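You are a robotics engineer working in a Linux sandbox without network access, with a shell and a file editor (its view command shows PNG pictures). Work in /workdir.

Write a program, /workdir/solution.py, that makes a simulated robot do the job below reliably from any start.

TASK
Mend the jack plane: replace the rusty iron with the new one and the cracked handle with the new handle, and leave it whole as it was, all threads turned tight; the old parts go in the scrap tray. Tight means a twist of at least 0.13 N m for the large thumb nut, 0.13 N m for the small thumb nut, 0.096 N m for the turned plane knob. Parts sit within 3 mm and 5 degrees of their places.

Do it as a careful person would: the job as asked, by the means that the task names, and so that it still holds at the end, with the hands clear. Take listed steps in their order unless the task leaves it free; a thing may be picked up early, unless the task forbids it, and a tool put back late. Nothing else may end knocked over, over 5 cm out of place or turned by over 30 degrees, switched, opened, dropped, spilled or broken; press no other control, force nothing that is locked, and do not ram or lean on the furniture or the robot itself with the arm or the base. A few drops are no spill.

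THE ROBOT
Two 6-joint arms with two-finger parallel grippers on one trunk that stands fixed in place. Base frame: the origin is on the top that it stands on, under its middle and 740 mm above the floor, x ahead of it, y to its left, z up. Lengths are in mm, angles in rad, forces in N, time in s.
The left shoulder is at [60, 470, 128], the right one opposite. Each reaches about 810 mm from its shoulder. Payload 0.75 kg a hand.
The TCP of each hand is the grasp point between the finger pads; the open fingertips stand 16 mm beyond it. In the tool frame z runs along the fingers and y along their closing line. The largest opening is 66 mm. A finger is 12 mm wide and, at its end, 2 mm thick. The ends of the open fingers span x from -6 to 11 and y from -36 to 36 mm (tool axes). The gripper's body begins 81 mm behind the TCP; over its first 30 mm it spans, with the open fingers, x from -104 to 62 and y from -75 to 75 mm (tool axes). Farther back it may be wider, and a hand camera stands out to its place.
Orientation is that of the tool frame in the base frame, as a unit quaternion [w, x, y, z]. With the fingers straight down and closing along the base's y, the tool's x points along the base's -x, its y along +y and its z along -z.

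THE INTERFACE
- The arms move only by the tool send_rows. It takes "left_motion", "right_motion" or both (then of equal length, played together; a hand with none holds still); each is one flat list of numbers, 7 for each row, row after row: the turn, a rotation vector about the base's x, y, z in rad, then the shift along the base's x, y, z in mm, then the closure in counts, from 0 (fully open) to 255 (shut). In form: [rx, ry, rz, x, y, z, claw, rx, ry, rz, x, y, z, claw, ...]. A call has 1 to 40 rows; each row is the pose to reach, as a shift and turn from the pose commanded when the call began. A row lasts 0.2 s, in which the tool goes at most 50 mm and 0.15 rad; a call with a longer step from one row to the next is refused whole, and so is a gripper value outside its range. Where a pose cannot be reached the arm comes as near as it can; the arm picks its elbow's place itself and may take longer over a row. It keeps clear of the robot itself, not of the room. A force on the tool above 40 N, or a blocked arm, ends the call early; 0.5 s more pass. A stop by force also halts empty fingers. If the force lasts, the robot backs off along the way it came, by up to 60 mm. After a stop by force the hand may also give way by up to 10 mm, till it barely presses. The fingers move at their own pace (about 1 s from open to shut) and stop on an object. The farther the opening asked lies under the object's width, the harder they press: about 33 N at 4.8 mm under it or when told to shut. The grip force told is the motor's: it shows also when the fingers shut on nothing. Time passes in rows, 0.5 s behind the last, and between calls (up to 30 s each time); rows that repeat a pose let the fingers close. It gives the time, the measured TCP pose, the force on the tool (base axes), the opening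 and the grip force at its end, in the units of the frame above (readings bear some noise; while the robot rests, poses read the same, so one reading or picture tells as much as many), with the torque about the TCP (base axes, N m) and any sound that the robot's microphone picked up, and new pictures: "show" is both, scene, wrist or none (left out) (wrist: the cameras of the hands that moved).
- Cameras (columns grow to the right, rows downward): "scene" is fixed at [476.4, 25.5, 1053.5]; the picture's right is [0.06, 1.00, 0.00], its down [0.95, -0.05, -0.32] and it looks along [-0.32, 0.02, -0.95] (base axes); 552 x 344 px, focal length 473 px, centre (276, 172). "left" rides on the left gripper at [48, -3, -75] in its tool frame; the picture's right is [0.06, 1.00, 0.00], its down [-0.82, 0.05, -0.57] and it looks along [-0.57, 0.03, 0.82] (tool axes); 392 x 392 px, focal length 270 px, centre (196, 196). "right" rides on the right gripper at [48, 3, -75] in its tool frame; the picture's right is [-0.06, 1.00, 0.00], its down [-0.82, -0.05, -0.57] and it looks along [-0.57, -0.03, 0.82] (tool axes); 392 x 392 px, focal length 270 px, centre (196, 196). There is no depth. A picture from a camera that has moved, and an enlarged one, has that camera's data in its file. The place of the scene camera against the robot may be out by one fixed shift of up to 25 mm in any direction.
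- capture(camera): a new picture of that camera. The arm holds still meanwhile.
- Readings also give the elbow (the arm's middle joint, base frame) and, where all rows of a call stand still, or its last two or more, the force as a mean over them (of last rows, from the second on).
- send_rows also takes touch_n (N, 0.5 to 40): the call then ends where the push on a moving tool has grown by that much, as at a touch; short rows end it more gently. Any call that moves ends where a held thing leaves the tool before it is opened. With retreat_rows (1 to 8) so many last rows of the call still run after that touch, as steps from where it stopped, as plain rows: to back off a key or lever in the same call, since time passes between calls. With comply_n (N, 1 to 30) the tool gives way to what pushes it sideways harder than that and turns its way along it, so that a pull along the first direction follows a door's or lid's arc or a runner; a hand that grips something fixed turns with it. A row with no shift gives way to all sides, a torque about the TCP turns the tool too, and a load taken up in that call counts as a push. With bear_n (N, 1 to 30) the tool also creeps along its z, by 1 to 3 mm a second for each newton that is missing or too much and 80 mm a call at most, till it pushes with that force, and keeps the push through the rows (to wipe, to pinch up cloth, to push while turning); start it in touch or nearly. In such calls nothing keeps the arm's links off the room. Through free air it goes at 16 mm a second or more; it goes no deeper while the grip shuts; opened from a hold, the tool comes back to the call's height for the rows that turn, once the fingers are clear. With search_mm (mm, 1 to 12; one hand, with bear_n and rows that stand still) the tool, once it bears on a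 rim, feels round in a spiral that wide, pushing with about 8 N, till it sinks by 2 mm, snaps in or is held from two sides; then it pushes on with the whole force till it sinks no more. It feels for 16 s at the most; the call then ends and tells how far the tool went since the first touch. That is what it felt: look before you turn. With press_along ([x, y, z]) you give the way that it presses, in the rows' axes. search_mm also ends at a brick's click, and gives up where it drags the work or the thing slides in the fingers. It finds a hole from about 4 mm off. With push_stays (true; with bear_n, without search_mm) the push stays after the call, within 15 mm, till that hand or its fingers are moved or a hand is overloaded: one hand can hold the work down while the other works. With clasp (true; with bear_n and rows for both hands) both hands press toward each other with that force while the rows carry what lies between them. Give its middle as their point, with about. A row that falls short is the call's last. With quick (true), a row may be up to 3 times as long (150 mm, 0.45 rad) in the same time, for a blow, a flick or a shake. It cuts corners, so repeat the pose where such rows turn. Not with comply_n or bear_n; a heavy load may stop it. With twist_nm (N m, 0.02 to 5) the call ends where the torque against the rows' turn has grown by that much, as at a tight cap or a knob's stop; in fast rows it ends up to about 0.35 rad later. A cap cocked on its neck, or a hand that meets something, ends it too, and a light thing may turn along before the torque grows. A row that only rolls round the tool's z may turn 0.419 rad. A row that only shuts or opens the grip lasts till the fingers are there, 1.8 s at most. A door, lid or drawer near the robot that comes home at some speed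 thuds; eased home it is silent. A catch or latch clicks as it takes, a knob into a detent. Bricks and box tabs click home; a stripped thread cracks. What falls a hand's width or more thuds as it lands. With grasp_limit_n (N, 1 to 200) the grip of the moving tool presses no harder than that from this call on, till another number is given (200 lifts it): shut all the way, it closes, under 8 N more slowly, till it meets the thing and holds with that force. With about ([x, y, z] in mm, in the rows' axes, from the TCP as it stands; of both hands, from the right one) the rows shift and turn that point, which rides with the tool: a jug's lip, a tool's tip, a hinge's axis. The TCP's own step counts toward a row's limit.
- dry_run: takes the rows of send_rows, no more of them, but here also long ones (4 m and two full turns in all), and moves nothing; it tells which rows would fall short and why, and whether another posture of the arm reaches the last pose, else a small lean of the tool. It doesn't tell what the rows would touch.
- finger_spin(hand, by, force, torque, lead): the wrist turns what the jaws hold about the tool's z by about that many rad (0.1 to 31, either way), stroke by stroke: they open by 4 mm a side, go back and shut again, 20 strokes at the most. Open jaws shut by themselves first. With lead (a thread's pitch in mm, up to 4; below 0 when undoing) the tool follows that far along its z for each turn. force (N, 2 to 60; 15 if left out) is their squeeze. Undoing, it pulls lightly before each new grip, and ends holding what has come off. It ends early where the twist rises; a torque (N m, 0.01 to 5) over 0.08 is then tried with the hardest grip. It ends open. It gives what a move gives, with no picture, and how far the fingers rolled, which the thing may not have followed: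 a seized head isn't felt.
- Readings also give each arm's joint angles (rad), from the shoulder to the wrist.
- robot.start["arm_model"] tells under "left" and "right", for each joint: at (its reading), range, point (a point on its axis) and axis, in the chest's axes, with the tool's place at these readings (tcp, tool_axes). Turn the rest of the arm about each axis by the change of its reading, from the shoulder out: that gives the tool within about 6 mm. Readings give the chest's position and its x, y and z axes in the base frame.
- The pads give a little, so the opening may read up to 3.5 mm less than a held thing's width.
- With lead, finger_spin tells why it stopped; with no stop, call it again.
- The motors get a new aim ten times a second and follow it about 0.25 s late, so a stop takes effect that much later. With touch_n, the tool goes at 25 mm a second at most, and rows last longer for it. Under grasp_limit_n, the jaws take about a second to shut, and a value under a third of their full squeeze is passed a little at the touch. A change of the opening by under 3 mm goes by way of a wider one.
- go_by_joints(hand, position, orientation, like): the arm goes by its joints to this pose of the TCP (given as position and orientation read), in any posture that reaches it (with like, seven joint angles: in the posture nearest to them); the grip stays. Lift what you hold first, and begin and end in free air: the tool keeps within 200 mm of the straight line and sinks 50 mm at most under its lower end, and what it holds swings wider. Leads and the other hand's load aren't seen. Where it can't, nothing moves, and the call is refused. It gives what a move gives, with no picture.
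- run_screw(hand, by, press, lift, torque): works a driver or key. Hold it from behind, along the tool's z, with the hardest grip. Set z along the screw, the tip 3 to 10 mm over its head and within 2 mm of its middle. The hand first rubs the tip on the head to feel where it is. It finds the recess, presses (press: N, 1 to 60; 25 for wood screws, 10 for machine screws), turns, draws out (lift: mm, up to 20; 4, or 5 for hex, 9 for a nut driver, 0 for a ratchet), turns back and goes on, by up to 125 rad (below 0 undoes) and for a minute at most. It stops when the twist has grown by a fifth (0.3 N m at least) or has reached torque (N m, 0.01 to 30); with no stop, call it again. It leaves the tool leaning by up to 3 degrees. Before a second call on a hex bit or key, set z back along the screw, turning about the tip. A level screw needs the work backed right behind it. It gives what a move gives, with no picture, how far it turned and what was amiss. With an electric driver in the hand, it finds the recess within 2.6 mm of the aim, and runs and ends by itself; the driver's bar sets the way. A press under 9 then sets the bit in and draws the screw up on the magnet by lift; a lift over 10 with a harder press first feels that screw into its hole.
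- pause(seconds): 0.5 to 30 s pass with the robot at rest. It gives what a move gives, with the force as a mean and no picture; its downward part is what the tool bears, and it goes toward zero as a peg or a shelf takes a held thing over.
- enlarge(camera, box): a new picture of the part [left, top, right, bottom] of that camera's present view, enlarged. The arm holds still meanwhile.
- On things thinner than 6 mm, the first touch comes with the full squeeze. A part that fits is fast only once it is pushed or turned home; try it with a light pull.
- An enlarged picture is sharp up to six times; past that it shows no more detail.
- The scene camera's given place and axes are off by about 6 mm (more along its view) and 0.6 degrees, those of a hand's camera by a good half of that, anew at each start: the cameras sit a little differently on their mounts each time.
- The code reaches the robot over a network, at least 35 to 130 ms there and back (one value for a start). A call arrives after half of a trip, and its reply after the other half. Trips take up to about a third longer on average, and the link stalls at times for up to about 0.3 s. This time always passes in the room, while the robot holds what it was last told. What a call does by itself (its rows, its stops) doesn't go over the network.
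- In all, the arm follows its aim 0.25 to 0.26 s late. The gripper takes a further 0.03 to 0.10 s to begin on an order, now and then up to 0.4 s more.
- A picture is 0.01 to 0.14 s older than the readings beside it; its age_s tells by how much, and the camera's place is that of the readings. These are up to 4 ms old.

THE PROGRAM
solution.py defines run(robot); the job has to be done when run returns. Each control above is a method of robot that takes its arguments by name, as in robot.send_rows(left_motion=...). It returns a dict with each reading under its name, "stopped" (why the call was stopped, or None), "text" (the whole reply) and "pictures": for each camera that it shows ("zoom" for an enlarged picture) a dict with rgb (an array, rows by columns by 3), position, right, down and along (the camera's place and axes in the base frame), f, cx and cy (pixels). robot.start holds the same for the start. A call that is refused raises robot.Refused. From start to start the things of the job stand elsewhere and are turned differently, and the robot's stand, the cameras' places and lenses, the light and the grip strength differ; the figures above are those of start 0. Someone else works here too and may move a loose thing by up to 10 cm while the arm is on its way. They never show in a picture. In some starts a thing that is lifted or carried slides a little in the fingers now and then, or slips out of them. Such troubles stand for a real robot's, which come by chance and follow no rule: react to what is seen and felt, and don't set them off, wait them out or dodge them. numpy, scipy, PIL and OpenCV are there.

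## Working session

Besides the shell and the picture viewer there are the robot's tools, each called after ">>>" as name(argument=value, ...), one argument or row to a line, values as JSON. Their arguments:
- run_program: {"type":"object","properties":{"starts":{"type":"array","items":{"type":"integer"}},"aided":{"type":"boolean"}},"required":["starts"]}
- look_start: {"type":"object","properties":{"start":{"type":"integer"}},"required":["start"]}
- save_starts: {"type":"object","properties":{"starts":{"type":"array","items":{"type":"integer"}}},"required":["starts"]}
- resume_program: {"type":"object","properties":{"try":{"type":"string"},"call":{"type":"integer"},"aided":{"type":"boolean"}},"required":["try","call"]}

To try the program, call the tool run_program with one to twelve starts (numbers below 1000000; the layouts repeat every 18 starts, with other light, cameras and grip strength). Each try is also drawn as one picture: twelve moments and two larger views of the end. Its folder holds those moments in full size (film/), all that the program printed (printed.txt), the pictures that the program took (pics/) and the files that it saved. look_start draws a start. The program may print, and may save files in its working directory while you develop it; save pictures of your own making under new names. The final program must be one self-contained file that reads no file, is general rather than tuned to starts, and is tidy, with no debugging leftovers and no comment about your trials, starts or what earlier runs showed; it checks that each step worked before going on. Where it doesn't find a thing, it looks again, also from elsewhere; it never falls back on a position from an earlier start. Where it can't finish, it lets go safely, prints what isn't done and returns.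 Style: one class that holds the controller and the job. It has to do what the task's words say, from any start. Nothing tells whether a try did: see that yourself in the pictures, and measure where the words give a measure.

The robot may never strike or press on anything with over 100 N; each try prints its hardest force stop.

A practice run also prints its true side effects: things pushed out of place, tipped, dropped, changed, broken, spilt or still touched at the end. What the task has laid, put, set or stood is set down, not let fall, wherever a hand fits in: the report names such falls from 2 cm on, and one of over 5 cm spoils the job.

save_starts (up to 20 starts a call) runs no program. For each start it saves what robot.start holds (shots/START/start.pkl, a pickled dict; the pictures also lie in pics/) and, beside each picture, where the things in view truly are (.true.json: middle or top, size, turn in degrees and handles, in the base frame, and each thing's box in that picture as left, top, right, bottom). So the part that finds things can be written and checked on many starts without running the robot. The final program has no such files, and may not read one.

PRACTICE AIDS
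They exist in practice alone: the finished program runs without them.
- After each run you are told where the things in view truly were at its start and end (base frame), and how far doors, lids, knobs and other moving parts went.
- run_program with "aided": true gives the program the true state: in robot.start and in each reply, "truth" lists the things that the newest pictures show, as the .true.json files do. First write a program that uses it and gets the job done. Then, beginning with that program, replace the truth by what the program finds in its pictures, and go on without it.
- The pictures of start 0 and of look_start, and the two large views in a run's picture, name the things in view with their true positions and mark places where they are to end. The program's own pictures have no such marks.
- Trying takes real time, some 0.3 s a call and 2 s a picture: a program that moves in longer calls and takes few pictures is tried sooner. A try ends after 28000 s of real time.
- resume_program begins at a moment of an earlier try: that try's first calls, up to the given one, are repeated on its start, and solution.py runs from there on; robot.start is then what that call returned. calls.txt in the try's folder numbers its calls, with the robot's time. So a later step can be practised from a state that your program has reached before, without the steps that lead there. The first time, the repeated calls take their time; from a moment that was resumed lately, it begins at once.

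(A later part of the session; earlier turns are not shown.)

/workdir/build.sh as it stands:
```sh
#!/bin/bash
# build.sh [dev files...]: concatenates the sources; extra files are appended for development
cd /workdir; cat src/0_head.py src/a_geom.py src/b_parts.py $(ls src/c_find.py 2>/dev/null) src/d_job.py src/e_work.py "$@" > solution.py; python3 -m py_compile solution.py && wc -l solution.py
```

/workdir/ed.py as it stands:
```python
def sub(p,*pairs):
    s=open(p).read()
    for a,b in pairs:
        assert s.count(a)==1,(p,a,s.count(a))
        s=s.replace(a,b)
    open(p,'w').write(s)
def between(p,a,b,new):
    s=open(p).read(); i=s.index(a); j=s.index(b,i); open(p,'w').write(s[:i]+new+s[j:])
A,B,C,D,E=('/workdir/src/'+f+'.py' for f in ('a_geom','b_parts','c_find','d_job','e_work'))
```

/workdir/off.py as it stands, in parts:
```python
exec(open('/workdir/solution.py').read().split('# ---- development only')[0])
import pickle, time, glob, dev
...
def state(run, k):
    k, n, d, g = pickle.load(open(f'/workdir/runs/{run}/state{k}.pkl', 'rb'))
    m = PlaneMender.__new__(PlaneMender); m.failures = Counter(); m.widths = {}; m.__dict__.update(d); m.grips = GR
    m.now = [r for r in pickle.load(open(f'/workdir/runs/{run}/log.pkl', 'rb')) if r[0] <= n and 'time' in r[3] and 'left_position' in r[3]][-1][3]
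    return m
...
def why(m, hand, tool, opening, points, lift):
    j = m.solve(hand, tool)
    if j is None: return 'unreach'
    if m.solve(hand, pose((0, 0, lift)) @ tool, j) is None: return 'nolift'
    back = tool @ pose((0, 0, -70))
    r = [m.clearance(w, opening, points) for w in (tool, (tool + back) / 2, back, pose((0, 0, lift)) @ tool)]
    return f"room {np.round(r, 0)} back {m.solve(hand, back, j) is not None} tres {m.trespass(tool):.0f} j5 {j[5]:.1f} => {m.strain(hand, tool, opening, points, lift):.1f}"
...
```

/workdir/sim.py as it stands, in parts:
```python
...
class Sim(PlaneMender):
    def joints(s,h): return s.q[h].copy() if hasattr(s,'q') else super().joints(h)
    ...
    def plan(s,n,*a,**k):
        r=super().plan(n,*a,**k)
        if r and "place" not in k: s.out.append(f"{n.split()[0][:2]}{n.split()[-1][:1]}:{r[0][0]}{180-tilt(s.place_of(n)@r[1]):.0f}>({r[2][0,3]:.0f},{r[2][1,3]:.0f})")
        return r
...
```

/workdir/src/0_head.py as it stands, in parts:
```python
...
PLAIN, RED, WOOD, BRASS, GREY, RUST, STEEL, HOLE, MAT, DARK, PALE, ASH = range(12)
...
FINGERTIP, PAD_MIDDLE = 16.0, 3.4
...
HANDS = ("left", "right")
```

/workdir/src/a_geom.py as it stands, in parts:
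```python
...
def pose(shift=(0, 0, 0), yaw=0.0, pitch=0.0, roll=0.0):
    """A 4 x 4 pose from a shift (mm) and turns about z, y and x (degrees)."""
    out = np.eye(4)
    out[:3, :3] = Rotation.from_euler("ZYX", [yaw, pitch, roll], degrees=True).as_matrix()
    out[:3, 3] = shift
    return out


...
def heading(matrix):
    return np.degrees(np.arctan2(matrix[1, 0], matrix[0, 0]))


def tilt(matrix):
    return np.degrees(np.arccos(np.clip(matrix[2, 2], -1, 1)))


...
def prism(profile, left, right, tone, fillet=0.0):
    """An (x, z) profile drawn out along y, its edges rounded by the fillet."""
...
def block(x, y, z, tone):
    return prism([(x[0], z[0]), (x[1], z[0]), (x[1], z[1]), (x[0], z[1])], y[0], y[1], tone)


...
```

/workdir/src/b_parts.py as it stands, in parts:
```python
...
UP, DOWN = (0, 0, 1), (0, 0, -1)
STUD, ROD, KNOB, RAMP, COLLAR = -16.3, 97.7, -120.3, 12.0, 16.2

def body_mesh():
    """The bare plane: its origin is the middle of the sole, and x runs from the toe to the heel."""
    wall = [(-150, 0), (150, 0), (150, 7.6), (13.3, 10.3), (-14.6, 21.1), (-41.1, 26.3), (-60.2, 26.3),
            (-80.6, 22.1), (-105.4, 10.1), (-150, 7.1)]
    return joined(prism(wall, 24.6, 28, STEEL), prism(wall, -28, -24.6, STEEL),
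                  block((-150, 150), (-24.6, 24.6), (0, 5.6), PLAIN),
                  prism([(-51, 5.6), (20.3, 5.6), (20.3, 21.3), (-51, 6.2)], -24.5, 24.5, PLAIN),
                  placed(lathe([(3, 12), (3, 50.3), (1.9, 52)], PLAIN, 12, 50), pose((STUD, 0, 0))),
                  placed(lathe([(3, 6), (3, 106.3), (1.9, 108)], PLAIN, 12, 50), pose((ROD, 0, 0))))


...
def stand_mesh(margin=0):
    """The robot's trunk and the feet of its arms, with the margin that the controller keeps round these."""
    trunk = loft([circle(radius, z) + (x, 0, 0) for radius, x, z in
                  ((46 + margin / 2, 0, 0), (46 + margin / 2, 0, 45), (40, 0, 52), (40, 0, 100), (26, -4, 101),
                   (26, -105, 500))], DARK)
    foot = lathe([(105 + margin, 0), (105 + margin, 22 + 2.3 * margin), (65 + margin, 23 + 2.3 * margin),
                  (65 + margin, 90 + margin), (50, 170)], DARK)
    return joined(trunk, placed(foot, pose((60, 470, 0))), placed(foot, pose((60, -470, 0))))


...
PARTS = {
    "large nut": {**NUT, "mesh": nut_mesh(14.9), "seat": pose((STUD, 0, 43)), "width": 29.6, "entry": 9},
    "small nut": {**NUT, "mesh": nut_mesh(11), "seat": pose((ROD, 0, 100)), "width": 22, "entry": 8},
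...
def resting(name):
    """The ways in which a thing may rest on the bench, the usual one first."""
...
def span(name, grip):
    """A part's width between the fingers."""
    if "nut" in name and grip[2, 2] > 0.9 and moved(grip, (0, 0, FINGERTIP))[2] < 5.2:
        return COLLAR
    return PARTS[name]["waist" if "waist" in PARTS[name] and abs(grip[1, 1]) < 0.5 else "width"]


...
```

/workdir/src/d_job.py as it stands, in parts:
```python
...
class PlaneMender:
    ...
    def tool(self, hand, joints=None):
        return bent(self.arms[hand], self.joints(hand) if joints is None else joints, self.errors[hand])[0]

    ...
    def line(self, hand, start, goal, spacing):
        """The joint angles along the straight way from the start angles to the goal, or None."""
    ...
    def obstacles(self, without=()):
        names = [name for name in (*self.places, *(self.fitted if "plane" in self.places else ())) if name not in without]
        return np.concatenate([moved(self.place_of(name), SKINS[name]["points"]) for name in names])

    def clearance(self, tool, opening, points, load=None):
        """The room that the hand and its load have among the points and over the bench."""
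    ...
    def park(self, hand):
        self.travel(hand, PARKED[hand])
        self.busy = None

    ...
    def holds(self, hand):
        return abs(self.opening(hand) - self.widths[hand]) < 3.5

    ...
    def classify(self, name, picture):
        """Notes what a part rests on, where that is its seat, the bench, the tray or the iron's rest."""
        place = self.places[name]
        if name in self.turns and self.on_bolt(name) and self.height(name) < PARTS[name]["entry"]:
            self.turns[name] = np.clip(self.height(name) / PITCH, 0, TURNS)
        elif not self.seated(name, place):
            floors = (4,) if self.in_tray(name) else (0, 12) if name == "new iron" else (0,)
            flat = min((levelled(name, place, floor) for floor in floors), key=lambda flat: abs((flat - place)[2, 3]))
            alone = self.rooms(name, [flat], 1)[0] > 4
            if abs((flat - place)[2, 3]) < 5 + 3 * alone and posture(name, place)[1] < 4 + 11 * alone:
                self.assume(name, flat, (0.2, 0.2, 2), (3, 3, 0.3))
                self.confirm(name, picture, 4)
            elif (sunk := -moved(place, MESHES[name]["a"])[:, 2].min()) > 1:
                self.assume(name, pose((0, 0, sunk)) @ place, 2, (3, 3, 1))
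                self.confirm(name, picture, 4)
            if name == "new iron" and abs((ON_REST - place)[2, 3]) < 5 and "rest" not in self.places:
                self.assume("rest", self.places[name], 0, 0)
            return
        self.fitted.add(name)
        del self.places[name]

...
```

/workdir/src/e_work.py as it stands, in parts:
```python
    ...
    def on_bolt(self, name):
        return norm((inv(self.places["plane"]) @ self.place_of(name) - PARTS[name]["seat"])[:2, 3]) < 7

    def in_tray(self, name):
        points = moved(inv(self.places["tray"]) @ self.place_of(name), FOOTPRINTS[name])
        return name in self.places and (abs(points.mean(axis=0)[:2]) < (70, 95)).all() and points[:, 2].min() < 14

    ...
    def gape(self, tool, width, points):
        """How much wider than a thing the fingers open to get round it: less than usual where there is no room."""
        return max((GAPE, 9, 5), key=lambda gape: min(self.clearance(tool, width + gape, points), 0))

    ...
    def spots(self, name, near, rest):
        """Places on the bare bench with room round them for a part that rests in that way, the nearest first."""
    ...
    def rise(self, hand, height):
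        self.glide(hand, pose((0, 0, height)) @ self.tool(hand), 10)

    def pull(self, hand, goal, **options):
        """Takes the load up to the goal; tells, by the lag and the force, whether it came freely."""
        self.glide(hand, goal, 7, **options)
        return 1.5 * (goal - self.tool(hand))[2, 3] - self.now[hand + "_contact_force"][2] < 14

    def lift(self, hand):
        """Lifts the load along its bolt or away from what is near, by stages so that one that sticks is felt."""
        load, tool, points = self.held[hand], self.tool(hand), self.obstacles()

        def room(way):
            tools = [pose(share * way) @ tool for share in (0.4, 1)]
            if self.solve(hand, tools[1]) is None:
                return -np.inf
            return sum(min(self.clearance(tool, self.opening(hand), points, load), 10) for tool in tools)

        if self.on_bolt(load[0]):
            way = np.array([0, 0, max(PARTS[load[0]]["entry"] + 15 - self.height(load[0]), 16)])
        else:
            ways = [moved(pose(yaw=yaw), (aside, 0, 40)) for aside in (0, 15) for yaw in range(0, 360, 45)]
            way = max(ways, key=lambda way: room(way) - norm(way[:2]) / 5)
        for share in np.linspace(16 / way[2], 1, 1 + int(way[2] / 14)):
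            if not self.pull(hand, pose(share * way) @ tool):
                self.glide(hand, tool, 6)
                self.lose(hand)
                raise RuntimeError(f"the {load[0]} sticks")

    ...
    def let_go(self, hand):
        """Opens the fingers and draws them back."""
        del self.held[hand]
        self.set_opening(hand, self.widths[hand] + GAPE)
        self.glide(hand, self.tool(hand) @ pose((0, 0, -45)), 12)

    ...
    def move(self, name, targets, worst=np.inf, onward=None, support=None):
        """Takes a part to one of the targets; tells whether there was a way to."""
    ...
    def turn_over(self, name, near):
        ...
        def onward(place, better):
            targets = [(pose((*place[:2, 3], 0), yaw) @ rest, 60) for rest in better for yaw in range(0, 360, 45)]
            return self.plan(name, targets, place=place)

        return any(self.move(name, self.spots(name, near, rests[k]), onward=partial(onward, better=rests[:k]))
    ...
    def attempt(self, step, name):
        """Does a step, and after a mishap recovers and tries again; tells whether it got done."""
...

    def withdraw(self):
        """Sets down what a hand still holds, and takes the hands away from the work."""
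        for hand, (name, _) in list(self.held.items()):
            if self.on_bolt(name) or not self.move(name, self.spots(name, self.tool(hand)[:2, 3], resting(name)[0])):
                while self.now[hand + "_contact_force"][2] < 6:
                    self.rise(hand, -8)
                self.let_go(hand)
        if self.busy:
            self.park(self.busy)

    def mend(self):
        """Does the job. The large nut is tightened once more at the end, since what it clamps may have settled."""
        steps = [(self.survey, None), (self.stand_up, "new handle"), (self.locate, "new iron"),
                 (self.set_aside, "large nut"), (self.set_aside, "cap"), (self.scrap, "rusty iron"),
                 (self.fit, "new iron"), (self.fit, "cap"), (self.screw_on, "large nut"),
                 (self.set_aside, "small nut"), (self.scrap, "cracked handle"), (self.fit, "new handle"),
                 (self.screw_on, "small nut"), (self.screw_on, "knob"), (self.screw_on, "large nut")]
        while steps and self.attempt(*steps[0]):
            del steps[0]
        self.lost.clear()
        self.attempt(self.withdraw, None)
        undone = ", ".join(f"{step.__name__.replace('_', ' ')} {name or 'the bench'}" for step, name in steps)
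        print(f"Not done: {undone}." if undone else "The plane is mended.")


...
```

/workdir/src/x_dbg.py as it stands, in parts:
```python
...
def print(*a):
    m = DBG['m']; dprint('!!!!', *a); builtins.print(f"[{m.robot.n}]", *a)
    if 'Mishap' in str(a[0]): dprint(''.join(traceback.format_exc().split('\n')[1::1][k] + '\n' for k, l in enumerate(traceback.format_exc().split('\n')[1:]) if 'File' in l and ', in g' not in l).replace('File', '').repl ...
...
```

```bash
cd /workdir && sed -i 's/((46 + margin \/ 2, 0, 0), (46 + margin \/ 2, 0, 45), (40, 0, 52), (40, 0, 100), (26, -4, 101),/((46 + 0.7 * margin, 0, 0), (46 + 0.7 * margin, 0, 45), (40, 0, 55), (40, 0, 100), (26, -4, 101),/' src/b_parts.py && ./build.sh && cat > /tmp/a.py <<'EOF'
import sys; sys.path.insert(0,'/workdir')
from off import *
m=state('038_start159','7r266'); name='large nut'
P=m.places[name]; print((inv(m.places['plane'])@P)[:3,3], m.fitted)
pts=m.obstacles([name])
for g,c in m.grips[name]:
    T=P@g
    if T[2,2]<-0.2:
        w=span(name,g); cl=m.clearance(T,w,pts)
        if cl>-3: print(c,round(180-tilt(T)),round(heading(T)),round(cl,1),[why(m,h,T,w+m.gape(T,w,pts),pts,60) for h in HANDS])
EOF
python3 /tmp/a.py | cut -c1-200 | head -60
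```

```text
2024 solution.py
[-8.83 49.   13.54] {'small nut', 'rusty iron', 'knob', 'cracked handle', 'cap'}
4 0 20 -2.7 ['room [-3.  6. 16. 13.] back True tres 0 j5 -1.2 => inf', 'room [-3.  6. 16. 13.] back True tres 0 j5 2.0 => inf']
4 0 -10 2.6 ['room [ 3. 14. 29. 22.] back True tres 0 j5 -1.8 => 0.8', 'room [ 3. 14. 29. 22.] back True tres 0 j5 1.4 => 2.2']
4 0 -40 -0.6 ['room [-1.  8. 30. 20.] back True tres 0 j5 -2.3 => 10.5', 'room [-1.  8. 30. 20.] back True tres 0 j5 0.9 => 11.9']
4 0 -160 -2.5 ['room [-3.  9. 30. 20.] back True tres 0 j5 1.9 => inf', 'room [-3.  9. 30. 20.] back True tres 0 j5 -1.2 => inf']
4 0 170 2.6 ['room [ 3. 21. 32. 29.] back True tres 0 j5 1.4 => 0.8', 'room [ 3. 21. 32. 29.] back True tres 0 j5 -1.7 => 2.2']
4 0 140 0.3 ['room [ 0. 11. 31. 22.] back True tres 0 j5 0.8 => 8.0', 'room [ 0. 11. 31. 22.] back True tres 0 j5 -2.2 => 9.4']
4 20 -10 -2.7 ['room [-2.  4. 20. 29.] back True tres 0 j5 -2.1 => inf', 'room [-2.  4. 20. 29.] back True tres 0 j5 1.6 => inf']
6 0 50 0.4 ['room [-2.  7. 15. 13.] back True tres 0 j5 -0.7 => inf', 'room [-2.  7. 15. 13.] back True tres 0 j5 2.5 => inf']
6 0 20 2.2 ['room [ 1.  9. 16. 16.] back True tres 0 j5 -1.2 => 1.8', 'room [ 1.  9. 16. 16.] back True tres 0 j5 2.0 => 3.2']
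6 0 -10 9.0 ['room [ 9. 18. 30. 28.] back True tres 0 j5 -1.8 => 0.2', 'room [ 9. 18. 30. 28.] back True tres 0 j5 1.4 => 1.6']
6 0 -40 4.2 ['room [ 2. 11. 38. 28.] back True tres 0 j5 -2.3 => 1.3', 'room [ 2. 11. 38. 28.] back True tres 0 j5 0.9 => 2.7']
6 0 -70 -0.2 ['room [-1.  9. 32. 28.] back True tres 0 j5 -2.8 => 10.4', 'room [-1.  9. 32. 28.] back True tres 0 j5 0.4 => 11.6']
6 0 -100 2.7 ['room [ 0. 14. 38. 28.] back True tres 0 j5 2.9 => 6.5', 'room [ 0. 14. 38. 28.] back True tres 0 j5 -0.1 => 6.9']
6 0 -130 0.4 ['room [-1. 12. 38. 28.] back True tres 0 j5 2.4 => 12.7', 'room [-1. 12. 38. 28.] back True tres 0 j5 -0.6 => 14.1']
6 0 -160 2.5 ['room [ 1. 14. 38. 28.] back True tres 0 j5 1.9 => 1.4', 'room [ 1. 14. 38. 28.] back True tres 0 j5 -1.2 => 2.8']
6 0 170 10.1 ['room [10. 23. 38. 31.] back True tres 0 j5 1.4 => 0.2', 'room [10. 23. 38. 31.] back True tres 0 j5 -1.7 => 1.6']
6 0 140 4.6 ['room [ 3. 15. 38. 28.] back True tres 0 j5 0.8 => 0.7', 'room [ 3. 15. 38. 28.] back True tres 0 j5 -2.2 => 2.2']
6 0 110 1.0 ['room [ 0. 12. 35. 28.] back True tres 0 j5 0.3 => 7.3', 'room [ 0. 12. 35. 28.] back True tres 0 j5 -2.7 => 8.9']
6 0 80 2.7 ['room [ 0. 14. 38. 28.] back True tres 0 j5 -0.2 => 5.4', 'room [ 0. 14. 38. 28.] back True tres 0 j5 3.0 => 9.6']
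6 15 -10 4.4 ['room [ 4. 12. 29. 31.] back True tres 0 j5 -2.1 => 0.5', 'room [ 4. 12. 29. 31.] back True tres 0 j5 1.6 => 1.8']
6 15 -40 -1.6 ['room [-2.  5. 29. 25.] back True tres 0 j5 -2.5 => inf', 'room [-2.  5. 29. 25.] back True tres 0 j5 1.1 => inf']
6 15 170 0.4 ['room [ 0. 13. 13. 23.] back True tres 0 j5 1.7 => 5.1', 'room [ 0. 13. 13. 23.] back False tres 0 j5 -1.8 => inf']
6 15 110 1.9 ['room [ 0. 14. 41. 29.] back True tres 0 j5 0.5 => 8.0', 'unreach']
6 15 170 -1.6 ['room [-2. 10. 29. 32.] back True tres 0 j5 1.1 => inf', 'room [-2. 10. 29. 32.] back True tres 0 j5 -1.5 => inf']
```

```bash
cd /workdir && python3 - <<'EOF'
from ed import *
sub(E,
('''            targets = [(pose((*place[:2, 3], 0), yaw) @ rest, 60) for rest in better for yaw in range(0, 360, 45)]
            return self.plan(name, targets, place=place)
''','''            spots = [pose((*place[:2, 3], 0), yaw) for yaw in range(0, 360, 45)]
            return any(self.plan(name, [(spot @ rest, 60) for spot in spots], place=place) for rest in better)
'''),
('''        for share in np.linspace(16 / way[2], 1, 1 + int(way[2] / 14)):
            if not self.pull(hand, pose(share * way) @ tool):
''','''        for share in np.linspace(16 / way[2], 1, 1 + int(way[2] / 14)):
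            if self.line(hand, self.joints(hand), pose(share * way) @ tool, 5) is None:
                return
            if not self.pull(hand, pose(share * way) @ tool):
'''),
('''        for hand, (name, _) in list(self.held.items()):
            if self.on_bolt(name) or not self.move(name, self.spots(name, self.tool(hand)[:2, 3], resting(name)[0])):
                while self.now[hand + "_contact_force"][2] < 6:
                    self.rise(hand, -8)
                self.let_go(hand)
''','''        for hand, (name, _) in list(self.held.items()):
            self.failures["withdraw"] += 1
            if self.failures["withdraw"] > 2 or self.on_bolt(name) or not any(
                    self.move(name, self.spots(name, self.tool(hand)[:2, 3], rest)) for rest in resting(name)):
                while self.now[hand + "_contact_force"][2] < 6 and self.tool(hand)[2, 3] > FINGERTIP:
                    self.rise(hand, -8)
                self.let_go(hand)
'''))
sub(D,
('''            floors = (4,) if self.in_tray(name) else (0, 12) if name == "new iron" else (0,)
''','''            floors = (4,) if self.in_tray(name) else (0, 12) if name == "new iron" else (0,)
            if "plane" in self.places and (abs((inv(self.places["plane"]) @ place)[:2, 3]) < (150, 25)).all():
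                floors = (SOLE,)
'''))
sub(B,('STUD, ROD, KNOB, RAMP, COLLAR = -16.3, 97.7, -120.3, 12.0, 16.2','STUD, ROD, KNOB, SOLE, RAMP, COLLAR = -16.3, 97.7, -120.3, 5.6, 12.0, 16.2'),
('block((-150, 150), (-24.6, 24.6), (0, 5.6), PLAIN),','block((-150, 150), (-24.6, 24.6), (0, SOLE), PLAIN),'),
('prism([(-51, 5.6), (20.3, 5.6), (20.3, 21.3)','prism([(-51, SOLE), (20.3, SOLE), (20.3, 21.3)'))
EOF
./build.sh; cat mc.py; cat sim.py
```

```text
2030 solution.py
"""mc.py N [part]: planner on parts dropped in random flat postures"""
from sim import *
FIT={'large nut':({'knob','new iron','cap','cracked handle','small nut'},'screw_on'),'cap':({'knob','new iron','cracked handle','small nut'},'fit'),
 'new iron':({'knob','cracked handle','small nut'},'fit'),'rusty iron':({'knob','cracked handle','small nut'},'scrap'),
 'cracked handle':({'knob','new iron','cap','large nut'},'scrap'),'new handle':({'knob','new iron','cap','large nut'},'fit'),'small nut':({'knob','new iron','cap','large nut','new handle'},'screw_on')}
def case(k):
    rng=np.random.default_rng(k); L=rng.choice([l for l in range(18) if l not in (1,15)]); m=make(L)
    name=sys.argv[2] if len(sys.argv)>2 else list(FIT)[k%7]
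    for h in HANDS: m.q[h]=m.aims[h]=m.solve(h,PARKED[h])
    m.fitted=set(FIT[name][0])
    for n in m.fitted: m.places.pop(n,None)
    m.places.pop(name,None)
    for n in ('large nut','cap','small nut'):
        if n not in m.fitted and n!=name: m.places[n]=m.spots(n,(m.places['plane']@PARTS[n]['seat'])[:2,3],resting(n)[0])[0][0]
    R=resting(name); r=rng.integers(len(R)) if 'handle' not in name else rng.integers(1,3)
    for _ in range(999):
        c=(m.places['plane']@PARTS[name]['seat'])[:2,3]+rng.normal(0,70,2)
        P=pose((*c,0),rng.uniform(0,360))@R[r]; pts=moved(P,SKINS[name]['points'])
        gapp=cKDTree(m.obstacles([name])[:,:2]).query(pts[:,:2])[0].min()
        if gapp>2.5 and m.margin(pts[::9]).min()>0: break
    m.places[name]=P; m.part=name; t0=time.time()
    import io,contextlib; o=io.StringIO()
    with contextlib.redirect_stdout(o): ok=PlaneMender.attempt(m,getattr(m,FIT[name][1]),name)
    m.out.append(' / '.join(sorted(set(o.getvalue().split('\n'))))[-200:].replace('Mishap: the',''))
    return ok,f"{k} L{L} {name} rest{r} at {c.round()} gap {gapp:.0f} cpu{time.time()-t0:.0f} "+' '.join(m.out).replace('\n','')[:330]
if __name__=='__main__':
    n=0;N=int(sys.argv[1])
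    for ok,o in Pool(2).imap(case,[int(k) for k in os.environ['K'].split()] if 'K' in os.environ else range(N)):
        n+=ok
        if not ok or os.environ.get('V'): print(o,flush=True)
    print(n,'of',N)
"""Kinematic dry job: perfect arms, true places, no pictures. sim.py [layouts] (env SEED: shuffle loose things, DROP: chance of a drop)"""
from off import *
import json, sys, os, traceback
from multiprocessing import Pool
TN={'plane':'jack plane','tray':'scrap tray','new iron':'new iron','new handle':'new handle'}
class R:
    class Refused(Exception): pass
class Sim(PlaneMender):
    def joints(s,h): return s.q[h].copy() if hasattr(s,'q') else super().joints(h)
    def opening(s,h): return s.w[h]
    def force(s,h): return 0
    def edges(s,h,j): return np.array([j,j])
    def send(s,h,aims,**o):
        s.q[h]=s.aims[h]=aims[-1]; s.t+=.2*len(aims)+.5
        return 'twist_nm' not in o or (o['twist_nm']<.1 and s.turns[s.part]>.9)
    def anchor(s,h): s.adrift[h]=False
    def set_opening(s,h,w,**o): s.w[h]=w; s.claws[h]=255*(1-w/66); s.t+=1
    def close(s,h,n,w,force=200): s.w[h]=w-1.5; s.claws[h]=255
    def photo(s,h): s.t+=.8; return {'hand':h}
    def look(s,h,n): return s.photo(h)
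    def inspect(s,p): pass
    def verify(s,h,n): pass
    def confirm(s,*a): return True
    def search(s,n):
        assert s.study(s.nearest_hand(n),n),'no view'; s.lost.discard(n)
    def classify(s,*a): pass
    def wring(s,h,n): return 1
    def bevel(s,p): return 1
    def poise(s,n,p): return s.places[n]
    def enlarged(s,*a): return 1
    def tumbled(s,*a): return []
    def tug(s,h): return h not in s.held
    def survey(s):
        for h in HANDS: s.q[h]=s.aims[h]=s.solve(h,PARKED[h])
        list(s.overview())
        for n in ('plane','tray','new handle'): s.search(n)
    def locate(s,n): s.search(n)
    def plan(s,n,*a,**k):
        r=super().plan(n,*a,**k)
        if r and "place" not in k: s.out.append(f"{n.split()[0][:2]}{n.split()[-1][:1]}:{r[0][0]}{180-tilt(s.place_of(n)@r[1]):.0f}>({r[2][0,3]:.0f},{r[2][1,3]:.0f})")
        return r
    def wrist_for(s,n):
        r=super().wrist_for(n); s.out.append(f"{n[0]}@{r[0][0]}{r[2]-r[1]:.1f}"); return r
    def attempt(s,step,n):
        s.part=n
        try: step(n) if n else step(); return True
        except RuntimeError as e: s.out.append(f"\n   FAIL {step.__name__} {n}: {e} {[f.name for f in traceback.extract_tb(e.__traceback__)][1:]}"); return False
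def make(L):
    r=R(); r.start=pickle.load(open(f'shots/{L}/start.pkl','rb')); m=Sim(r); m.q=dict(m.aims); m.w=dict.fromkeys(HANDS,66.); m.t=0; m.out=[]
    t={o['name']:o for o in json.load(open(f'shots/{L}/pics/000_scene.true.json'))['things']}
    for k in range(L+18,78,18): t={**{o['name']:o for o in json.load(open(f'shots/{k}/pics/000_scene.true.json'))['things']},**t}
    for n,k in TN.items(): m.places[n]=pose((*t[k]['centre'][:2],14*(n=='new iron')),t[k]['yaw'])
    m.places['rest']=m.places['new iron']
    if L==1: m.places['new handle']=state('025_start73',1).places['new handle']
    if L==15: m.places['new handle']=state('025_start87',1).places['new handle']
    c=state('025_start79' if L==7 else '025_start78',3); m.margins=np.maximum(c.margins,np.where((abs(GRID[...,0]-(60 if L==7 else 170))<110)&(abs(GRID[...,1])<380),50,-99)).astype(np.float32)
    m.arms['right' if L==7 else 'left']['elbow room']=150
    return m
def one(L):
    m=make(L); t0=time.time(); import io,contextlib
    with contextlib.redirect_stdout(io.StringIO()): m.mend()
    return f"{L} {m.t:.0f}s cpu{time.time()-t0:.0f} "+' '.join(m.out)
if __name__=='__main__':
    for o in Pool(2).imap(one,[int(a) for a in sys.argv[1:]] or range(18)): print(o,flush=True)
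```

```bash
cd /workdir && python3 - <<'EOF'
from ed import *
between(E,'    def withdraw(self):','    def mend(self):','''    def unload(self):
        """Sets down at a free spot what a hand still holds."""
        for hand, (name, _) in list(self.held.items()):
            for rest in resting(name):
                if self.on_bolt(name) or self.move(name, self.spots(name, self.tool(hand)[:2, 3], rest)):
                    break

    def withdraw(self):
        """Lowers a load that has found no spot till it rests, lets go of it, and takes the hands away from the work."""
        for hand in list(self.held):
            while self.now[hand + "_contact_force"][2] < 6 and self.tool(hand)[2, 3] > FINGERTIP:
                self.rise(hand, -8)
            self.let_go(hand)
        if self.busy:
            self.park(self.busy)

''')
sub(E,('''        self.lost.clear()
        self.attempt(self.withdraw, None)
''','''        for step in (self.unload, self.withdraw):
            self.lost.clear()
            self.attempt(step, None)
'''))
EOF
grep -n "def withdraw" -B3 -A14 src/e_work.py | head -40; ./build.sh; export OMP_NUM_THREADS=1; (time python3 sim.py) 2>&1 | cut -c1-220
```

```text
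580-                if self.on_bolt(name) or self.move(name, self.spots(name, self.tool(hand)[:2, 3], rest)):
581-                    break
582-
583:    def withdraw(self):
584-        """Lowers a load that has found no spot till it rests, lets go of it, and takes the hands away from the work."""
585-        for hand in list(self.held):
586-            while self.now[hand + "_contact_force"][2] < 6 and self.tool(hand)[2, 3] > FINGERTIP:
587-                self.rise(hand, -8)
588-            self.let_go(hand)
589-        if self.busy:
590-            self.park(self.busy)
591-
592-    def mend(self):
593-        """Does the job. The large nut is tightened once more at the end, since what it clamps may have settled."""
594-        steps = [(self.survey, None), (self.stand_up, "new handle"), (self.locate, "new iron"),
595-                 (self.set_aside, "large nut"), (self.set_aside, "cap"), (self.scrap, "rusty iron"),
596-                 (self.fit, "new iron"), (self.fit, "cap"), (self.screw_on, "large nut"),
597-                 (self.set_aside, "small nut"), (self.scrap, "cracked handle"), (self.fit, "new handle"),
2035 solution.py
0 1000s cpu17 l@r5.8 lan:r0>(260,-20) cac:r0>(100,-120) rui:r12>(270,-280) nei:l0>(171,-35) cac:r12>(170,-35) lan:r0>(170,-35) l@r5.8 s@l5.8 smn:l0>(200,105) crh:r20>(210,-295) neh:l0>(126,70) smn:l0>(126,70) s@l5.8 k@r5
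1 1068s cpu24 neh:l28>(140,305) l@l3.6 lan:l0>(200,55) cac:l0>(220,-45) rui:r12>(220,-230) nei:l0>(104,49) cac:l12>(104,50) lan:l0>(104,50) l@l3.6 s@l5.8 smn:l0>(180,130) crh:l0>(200,5) crh:r20>(115,-245) neh:l0>(94,163)
2 1008s cpu16 l@l5.8 lan:l0>(240,80) cac:l0>(220,180) rui:r12>(220,-230) nei:l0>(167,12) cac:l12>(167,13) lan:l0>(167,13) l@l5.8 s@l5.8 smn:l0>(200,155) crh:r20>(160,-245) neh:l0>(126,119) smn:l0>(126,119) s@l5.8 k@r5.8 
3 1066s cpu25 l@l5.8 lan:l0>(220,130) cac:l0>(20,180) rui:r12>(220,-230) nei:l0>(208,336) nei:l0>(148,44) cac:l12>(148,44) lan:l0>(148,44) l@l5.8 s@l5.8 smn:l0>(220,155) crh:l0>(220,5) crh:r20>(160,-245) neh:l0>(128,156)
4 1042s cpu22 l@l5.8 lan:l0>(240,55) cac:l0>(80,180) rui:r12>(220,-230) nei:l12>(149,65) cac:l12>(149,65) lan:l0>(149,65) l@l5.8 s@l5.8 smn:l0>(100,205) crh:l0>(220,-20) crh:r20>(160,-245) neh:l0>(183,174) smn:l0>(183,17
5 1025s cpu23 l@l5.8 lan:l0>(220,55) cac:l0>(240,-45) rui:r12>(220,-230) nei:l0>(137,18) cac:l12>(137,19) lan:l0>(137,19) l@l5.8 s@l5.8 smn:l0>(220,130) crh:l0>(240,-20) crh:r20>(160,-245) neh:l0>(129,132) smn:l0>(129,13
6 1010s cpu21 l@l5.8 lan:l0>(220,55) cac:l0>(260,-45) rui:r12>(220,-230) nei:l0>(137,19) cac:l12>(137,19) lan:l0>(137,19) l@l5.8 s@l5.8 smn:l0>(200,105) crh:r20>(160,-245) neh:l0>(109,130) smn:l0>(109,130) s@l5.8 k@r5.8 
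7 1067s cpu19 l@r4.0 lan:r0>(200,-20) cac:r0>(180,-220) rui:l12>(-20,230) nei:r0>(112,-6) cac:r12>(112,-7) lan:r0>(112,-7) l@r4.0 s@r5.8 smn:r0>(20,-170) crh:l20>(85,215) neh:r0>(104,-120) smn:r0>(104,-120) s@r5.8 k@l5.8
8 1037s cpu18 l@l5.8 lan:l0>(220,30) cac:l0>(240,105) rui:r12>(270,-280) nei:l0>(138,2) cac:l12>(138,2) lan:l0>(138,2) l@l5.8 s@l5.8 smn:l0>(200,130) crh:r20>(210,-295) neh:r20>(115,114) smn:l0>(115,114) s@l5.8 k@r5.8 l@
9 1057s cpu26 l@l5.8 lan:l0>(240,5) cac:l0>(80,180) rui:r12>(220,-230) nei:l12>(157,32) cac:l12>(157,32) lan:l0>(157,32) l@l5.8 s@l5.8 smn:l0>(100,155) crh:l0>(240,-20) crh:r20>(160,-245) neh:l0>(186,142) smn:l0>(186,142
10 1059s cpu28 l@l5.8 lan:l0>(260,55) cac:l0>(80,130) rui:r12>(220,-230) nei:l0>(168,59) cac:l12>(168,60) lan:l0>(168,60) l@l5.8 s@l5.8 smn:l0>(80,155) crh:l0>(260,5) crh:r20>(160,-245) neh:l0>(174,174) smn:l0>(174,174) 
11 1085s cpu31 l@l5.8 lan:l0>(240,55) cac:l0>(240,-45) rui:r12>(220,-230) nei:l0>(182,334) nei:l0>(147,63) cac:l12>(147,63) lan:l0>(147,63) l@l5.8 s@l5.8 smn:l0>(80,180) crh:l0>(220,-20) crh:r20>(160,-245) neh:l0>(170,17
12 1078s cpu22 l@r3.8 lan:r1>(200,-45) cac:r0>(200,-120) rui:r12>(220,-280) nei:l0>(108,297) nei:l0>(112,-34) cac:r12>(112,-33) lan:r0>(112,-33) l@r3.8 s@l5.8 smn:l0>(220,80) crh:r20>(160,-295) neh:l0>(128,80) smn:l0>(12
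13 1038s cpu27 l@l5.8 lan:l0>(240,130) cac:l0>(20,180) rui:r12>(270,-230) nei:l0>(169,67) cac:l12>(169,67) lan:l0>(169,67) l@l5.8 s@l5.8 smn:l0>(220,205) crh:l0>(260,80) crh:r20>(165,-270) neh:l0>(135,176) smn:l0>(135,17
14 1069s cpu20 l@l4.0 lan:l0>(200,5) cac:l0>(220,205) rui:r12>(220,-230) nei:l12>(112,20) cac:l12>(112,20) lan:l0>(112,20) l@l4.0 s@l5.8 smn:l0>(180,180) crh:r20>(160,-245) neh:l0>(94,132) smn:l0>(94,132) s@l5.8 k@r5.8 l
15 1100s cpu30 neh:l8>(40,155) l@l5.8 lan:l0>(220,55) cac:l0>(260,155) rui:r12>(220,-230) nei:l0>(136,76) cac:l12>(136,76) lan:l0>(136,76) l@l5.8 s@l5.8 smn:l0>(240,155) crh:l0>(220,-20) crh:r20>(160,-245) neh:l0>(159,18
16 1069s cpu24 l@r5.8 lan:r0>(120,-120) cac:r0>(20,-170) rui:r12>(270,-280) nei:l0>(205,329) nei:l0>(200,-24) cac:r12>(200,-23) lan:r0>(200,-23) l@r5.8 s@l5.8 smn:l0>(180,205) crh:r20>(210,-295) neh:l0>(186,90) smn:l0>(1
17 1053s cpu22 l@l5.8 lan:l0>(240,-45) cac:l0>(280,55) rui:r12>(220,-280) nei:l0>(162,7) cac:l12>(162,7) lan:l0>(162,7) l@l5.8 s@l5.8 smn:l0>(100,155) crh:l20>(240,-70) crh:r20>(160,-295) neh:l0>(188,118) smn:l0>(188,118

real	3m46.516s
user	7m6.987s
sys	0m0.236s
```

```bash
cd /workdir && ./build.sh src/x_dbg.py src/x_probe.py && cat src/x_probe.py && df -h /workdir | tail -1
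```

```text
2150 solution.py


def after(m):
    def yaw(name):
        T = {t['name']: t for t in m.now['truth'] if 'centre' in t}
        return (T[TN[name]]['yaw'] - T['jack plane']['yaw']) % 360
    for name in ("large nut", "small nut"):
        if name not in m.fitted: continue
        DBG['part'] = name
        hand, low, high = m.wrist_for(name)
        m.approach(hand, name, m.round_grip(hand, name, 0.3))
        m.close(hand, name, PARTS[name]["width"])
        m.photo(hand); y0 = yaw(name); out = []
        for k in range(5):
            for i in range(4):
                m.send(hand, [m.aims[hand] - np.clip((0.1 + 0.04 * k - m.now[hand + '_torque'][2]) / 14, -0.005, 0.02) * np.eye(6)[5]] * 2); out.append(f"{m.now[hand + '_torque'][2]:.2f}")
            m.photo(hand); out.append(f"[{(y0 - yaw(name) + 180) % 360 - 180:.0f}]")
        dprint('PROBE', name, ' '.join(out))
        m.set_opening(hand, PARTS[name]["width"] + GAPE); m.rise(hand, 40)
    m.park(m.busy)
/dev/vda        252G  8.6G   73G  11% /
```

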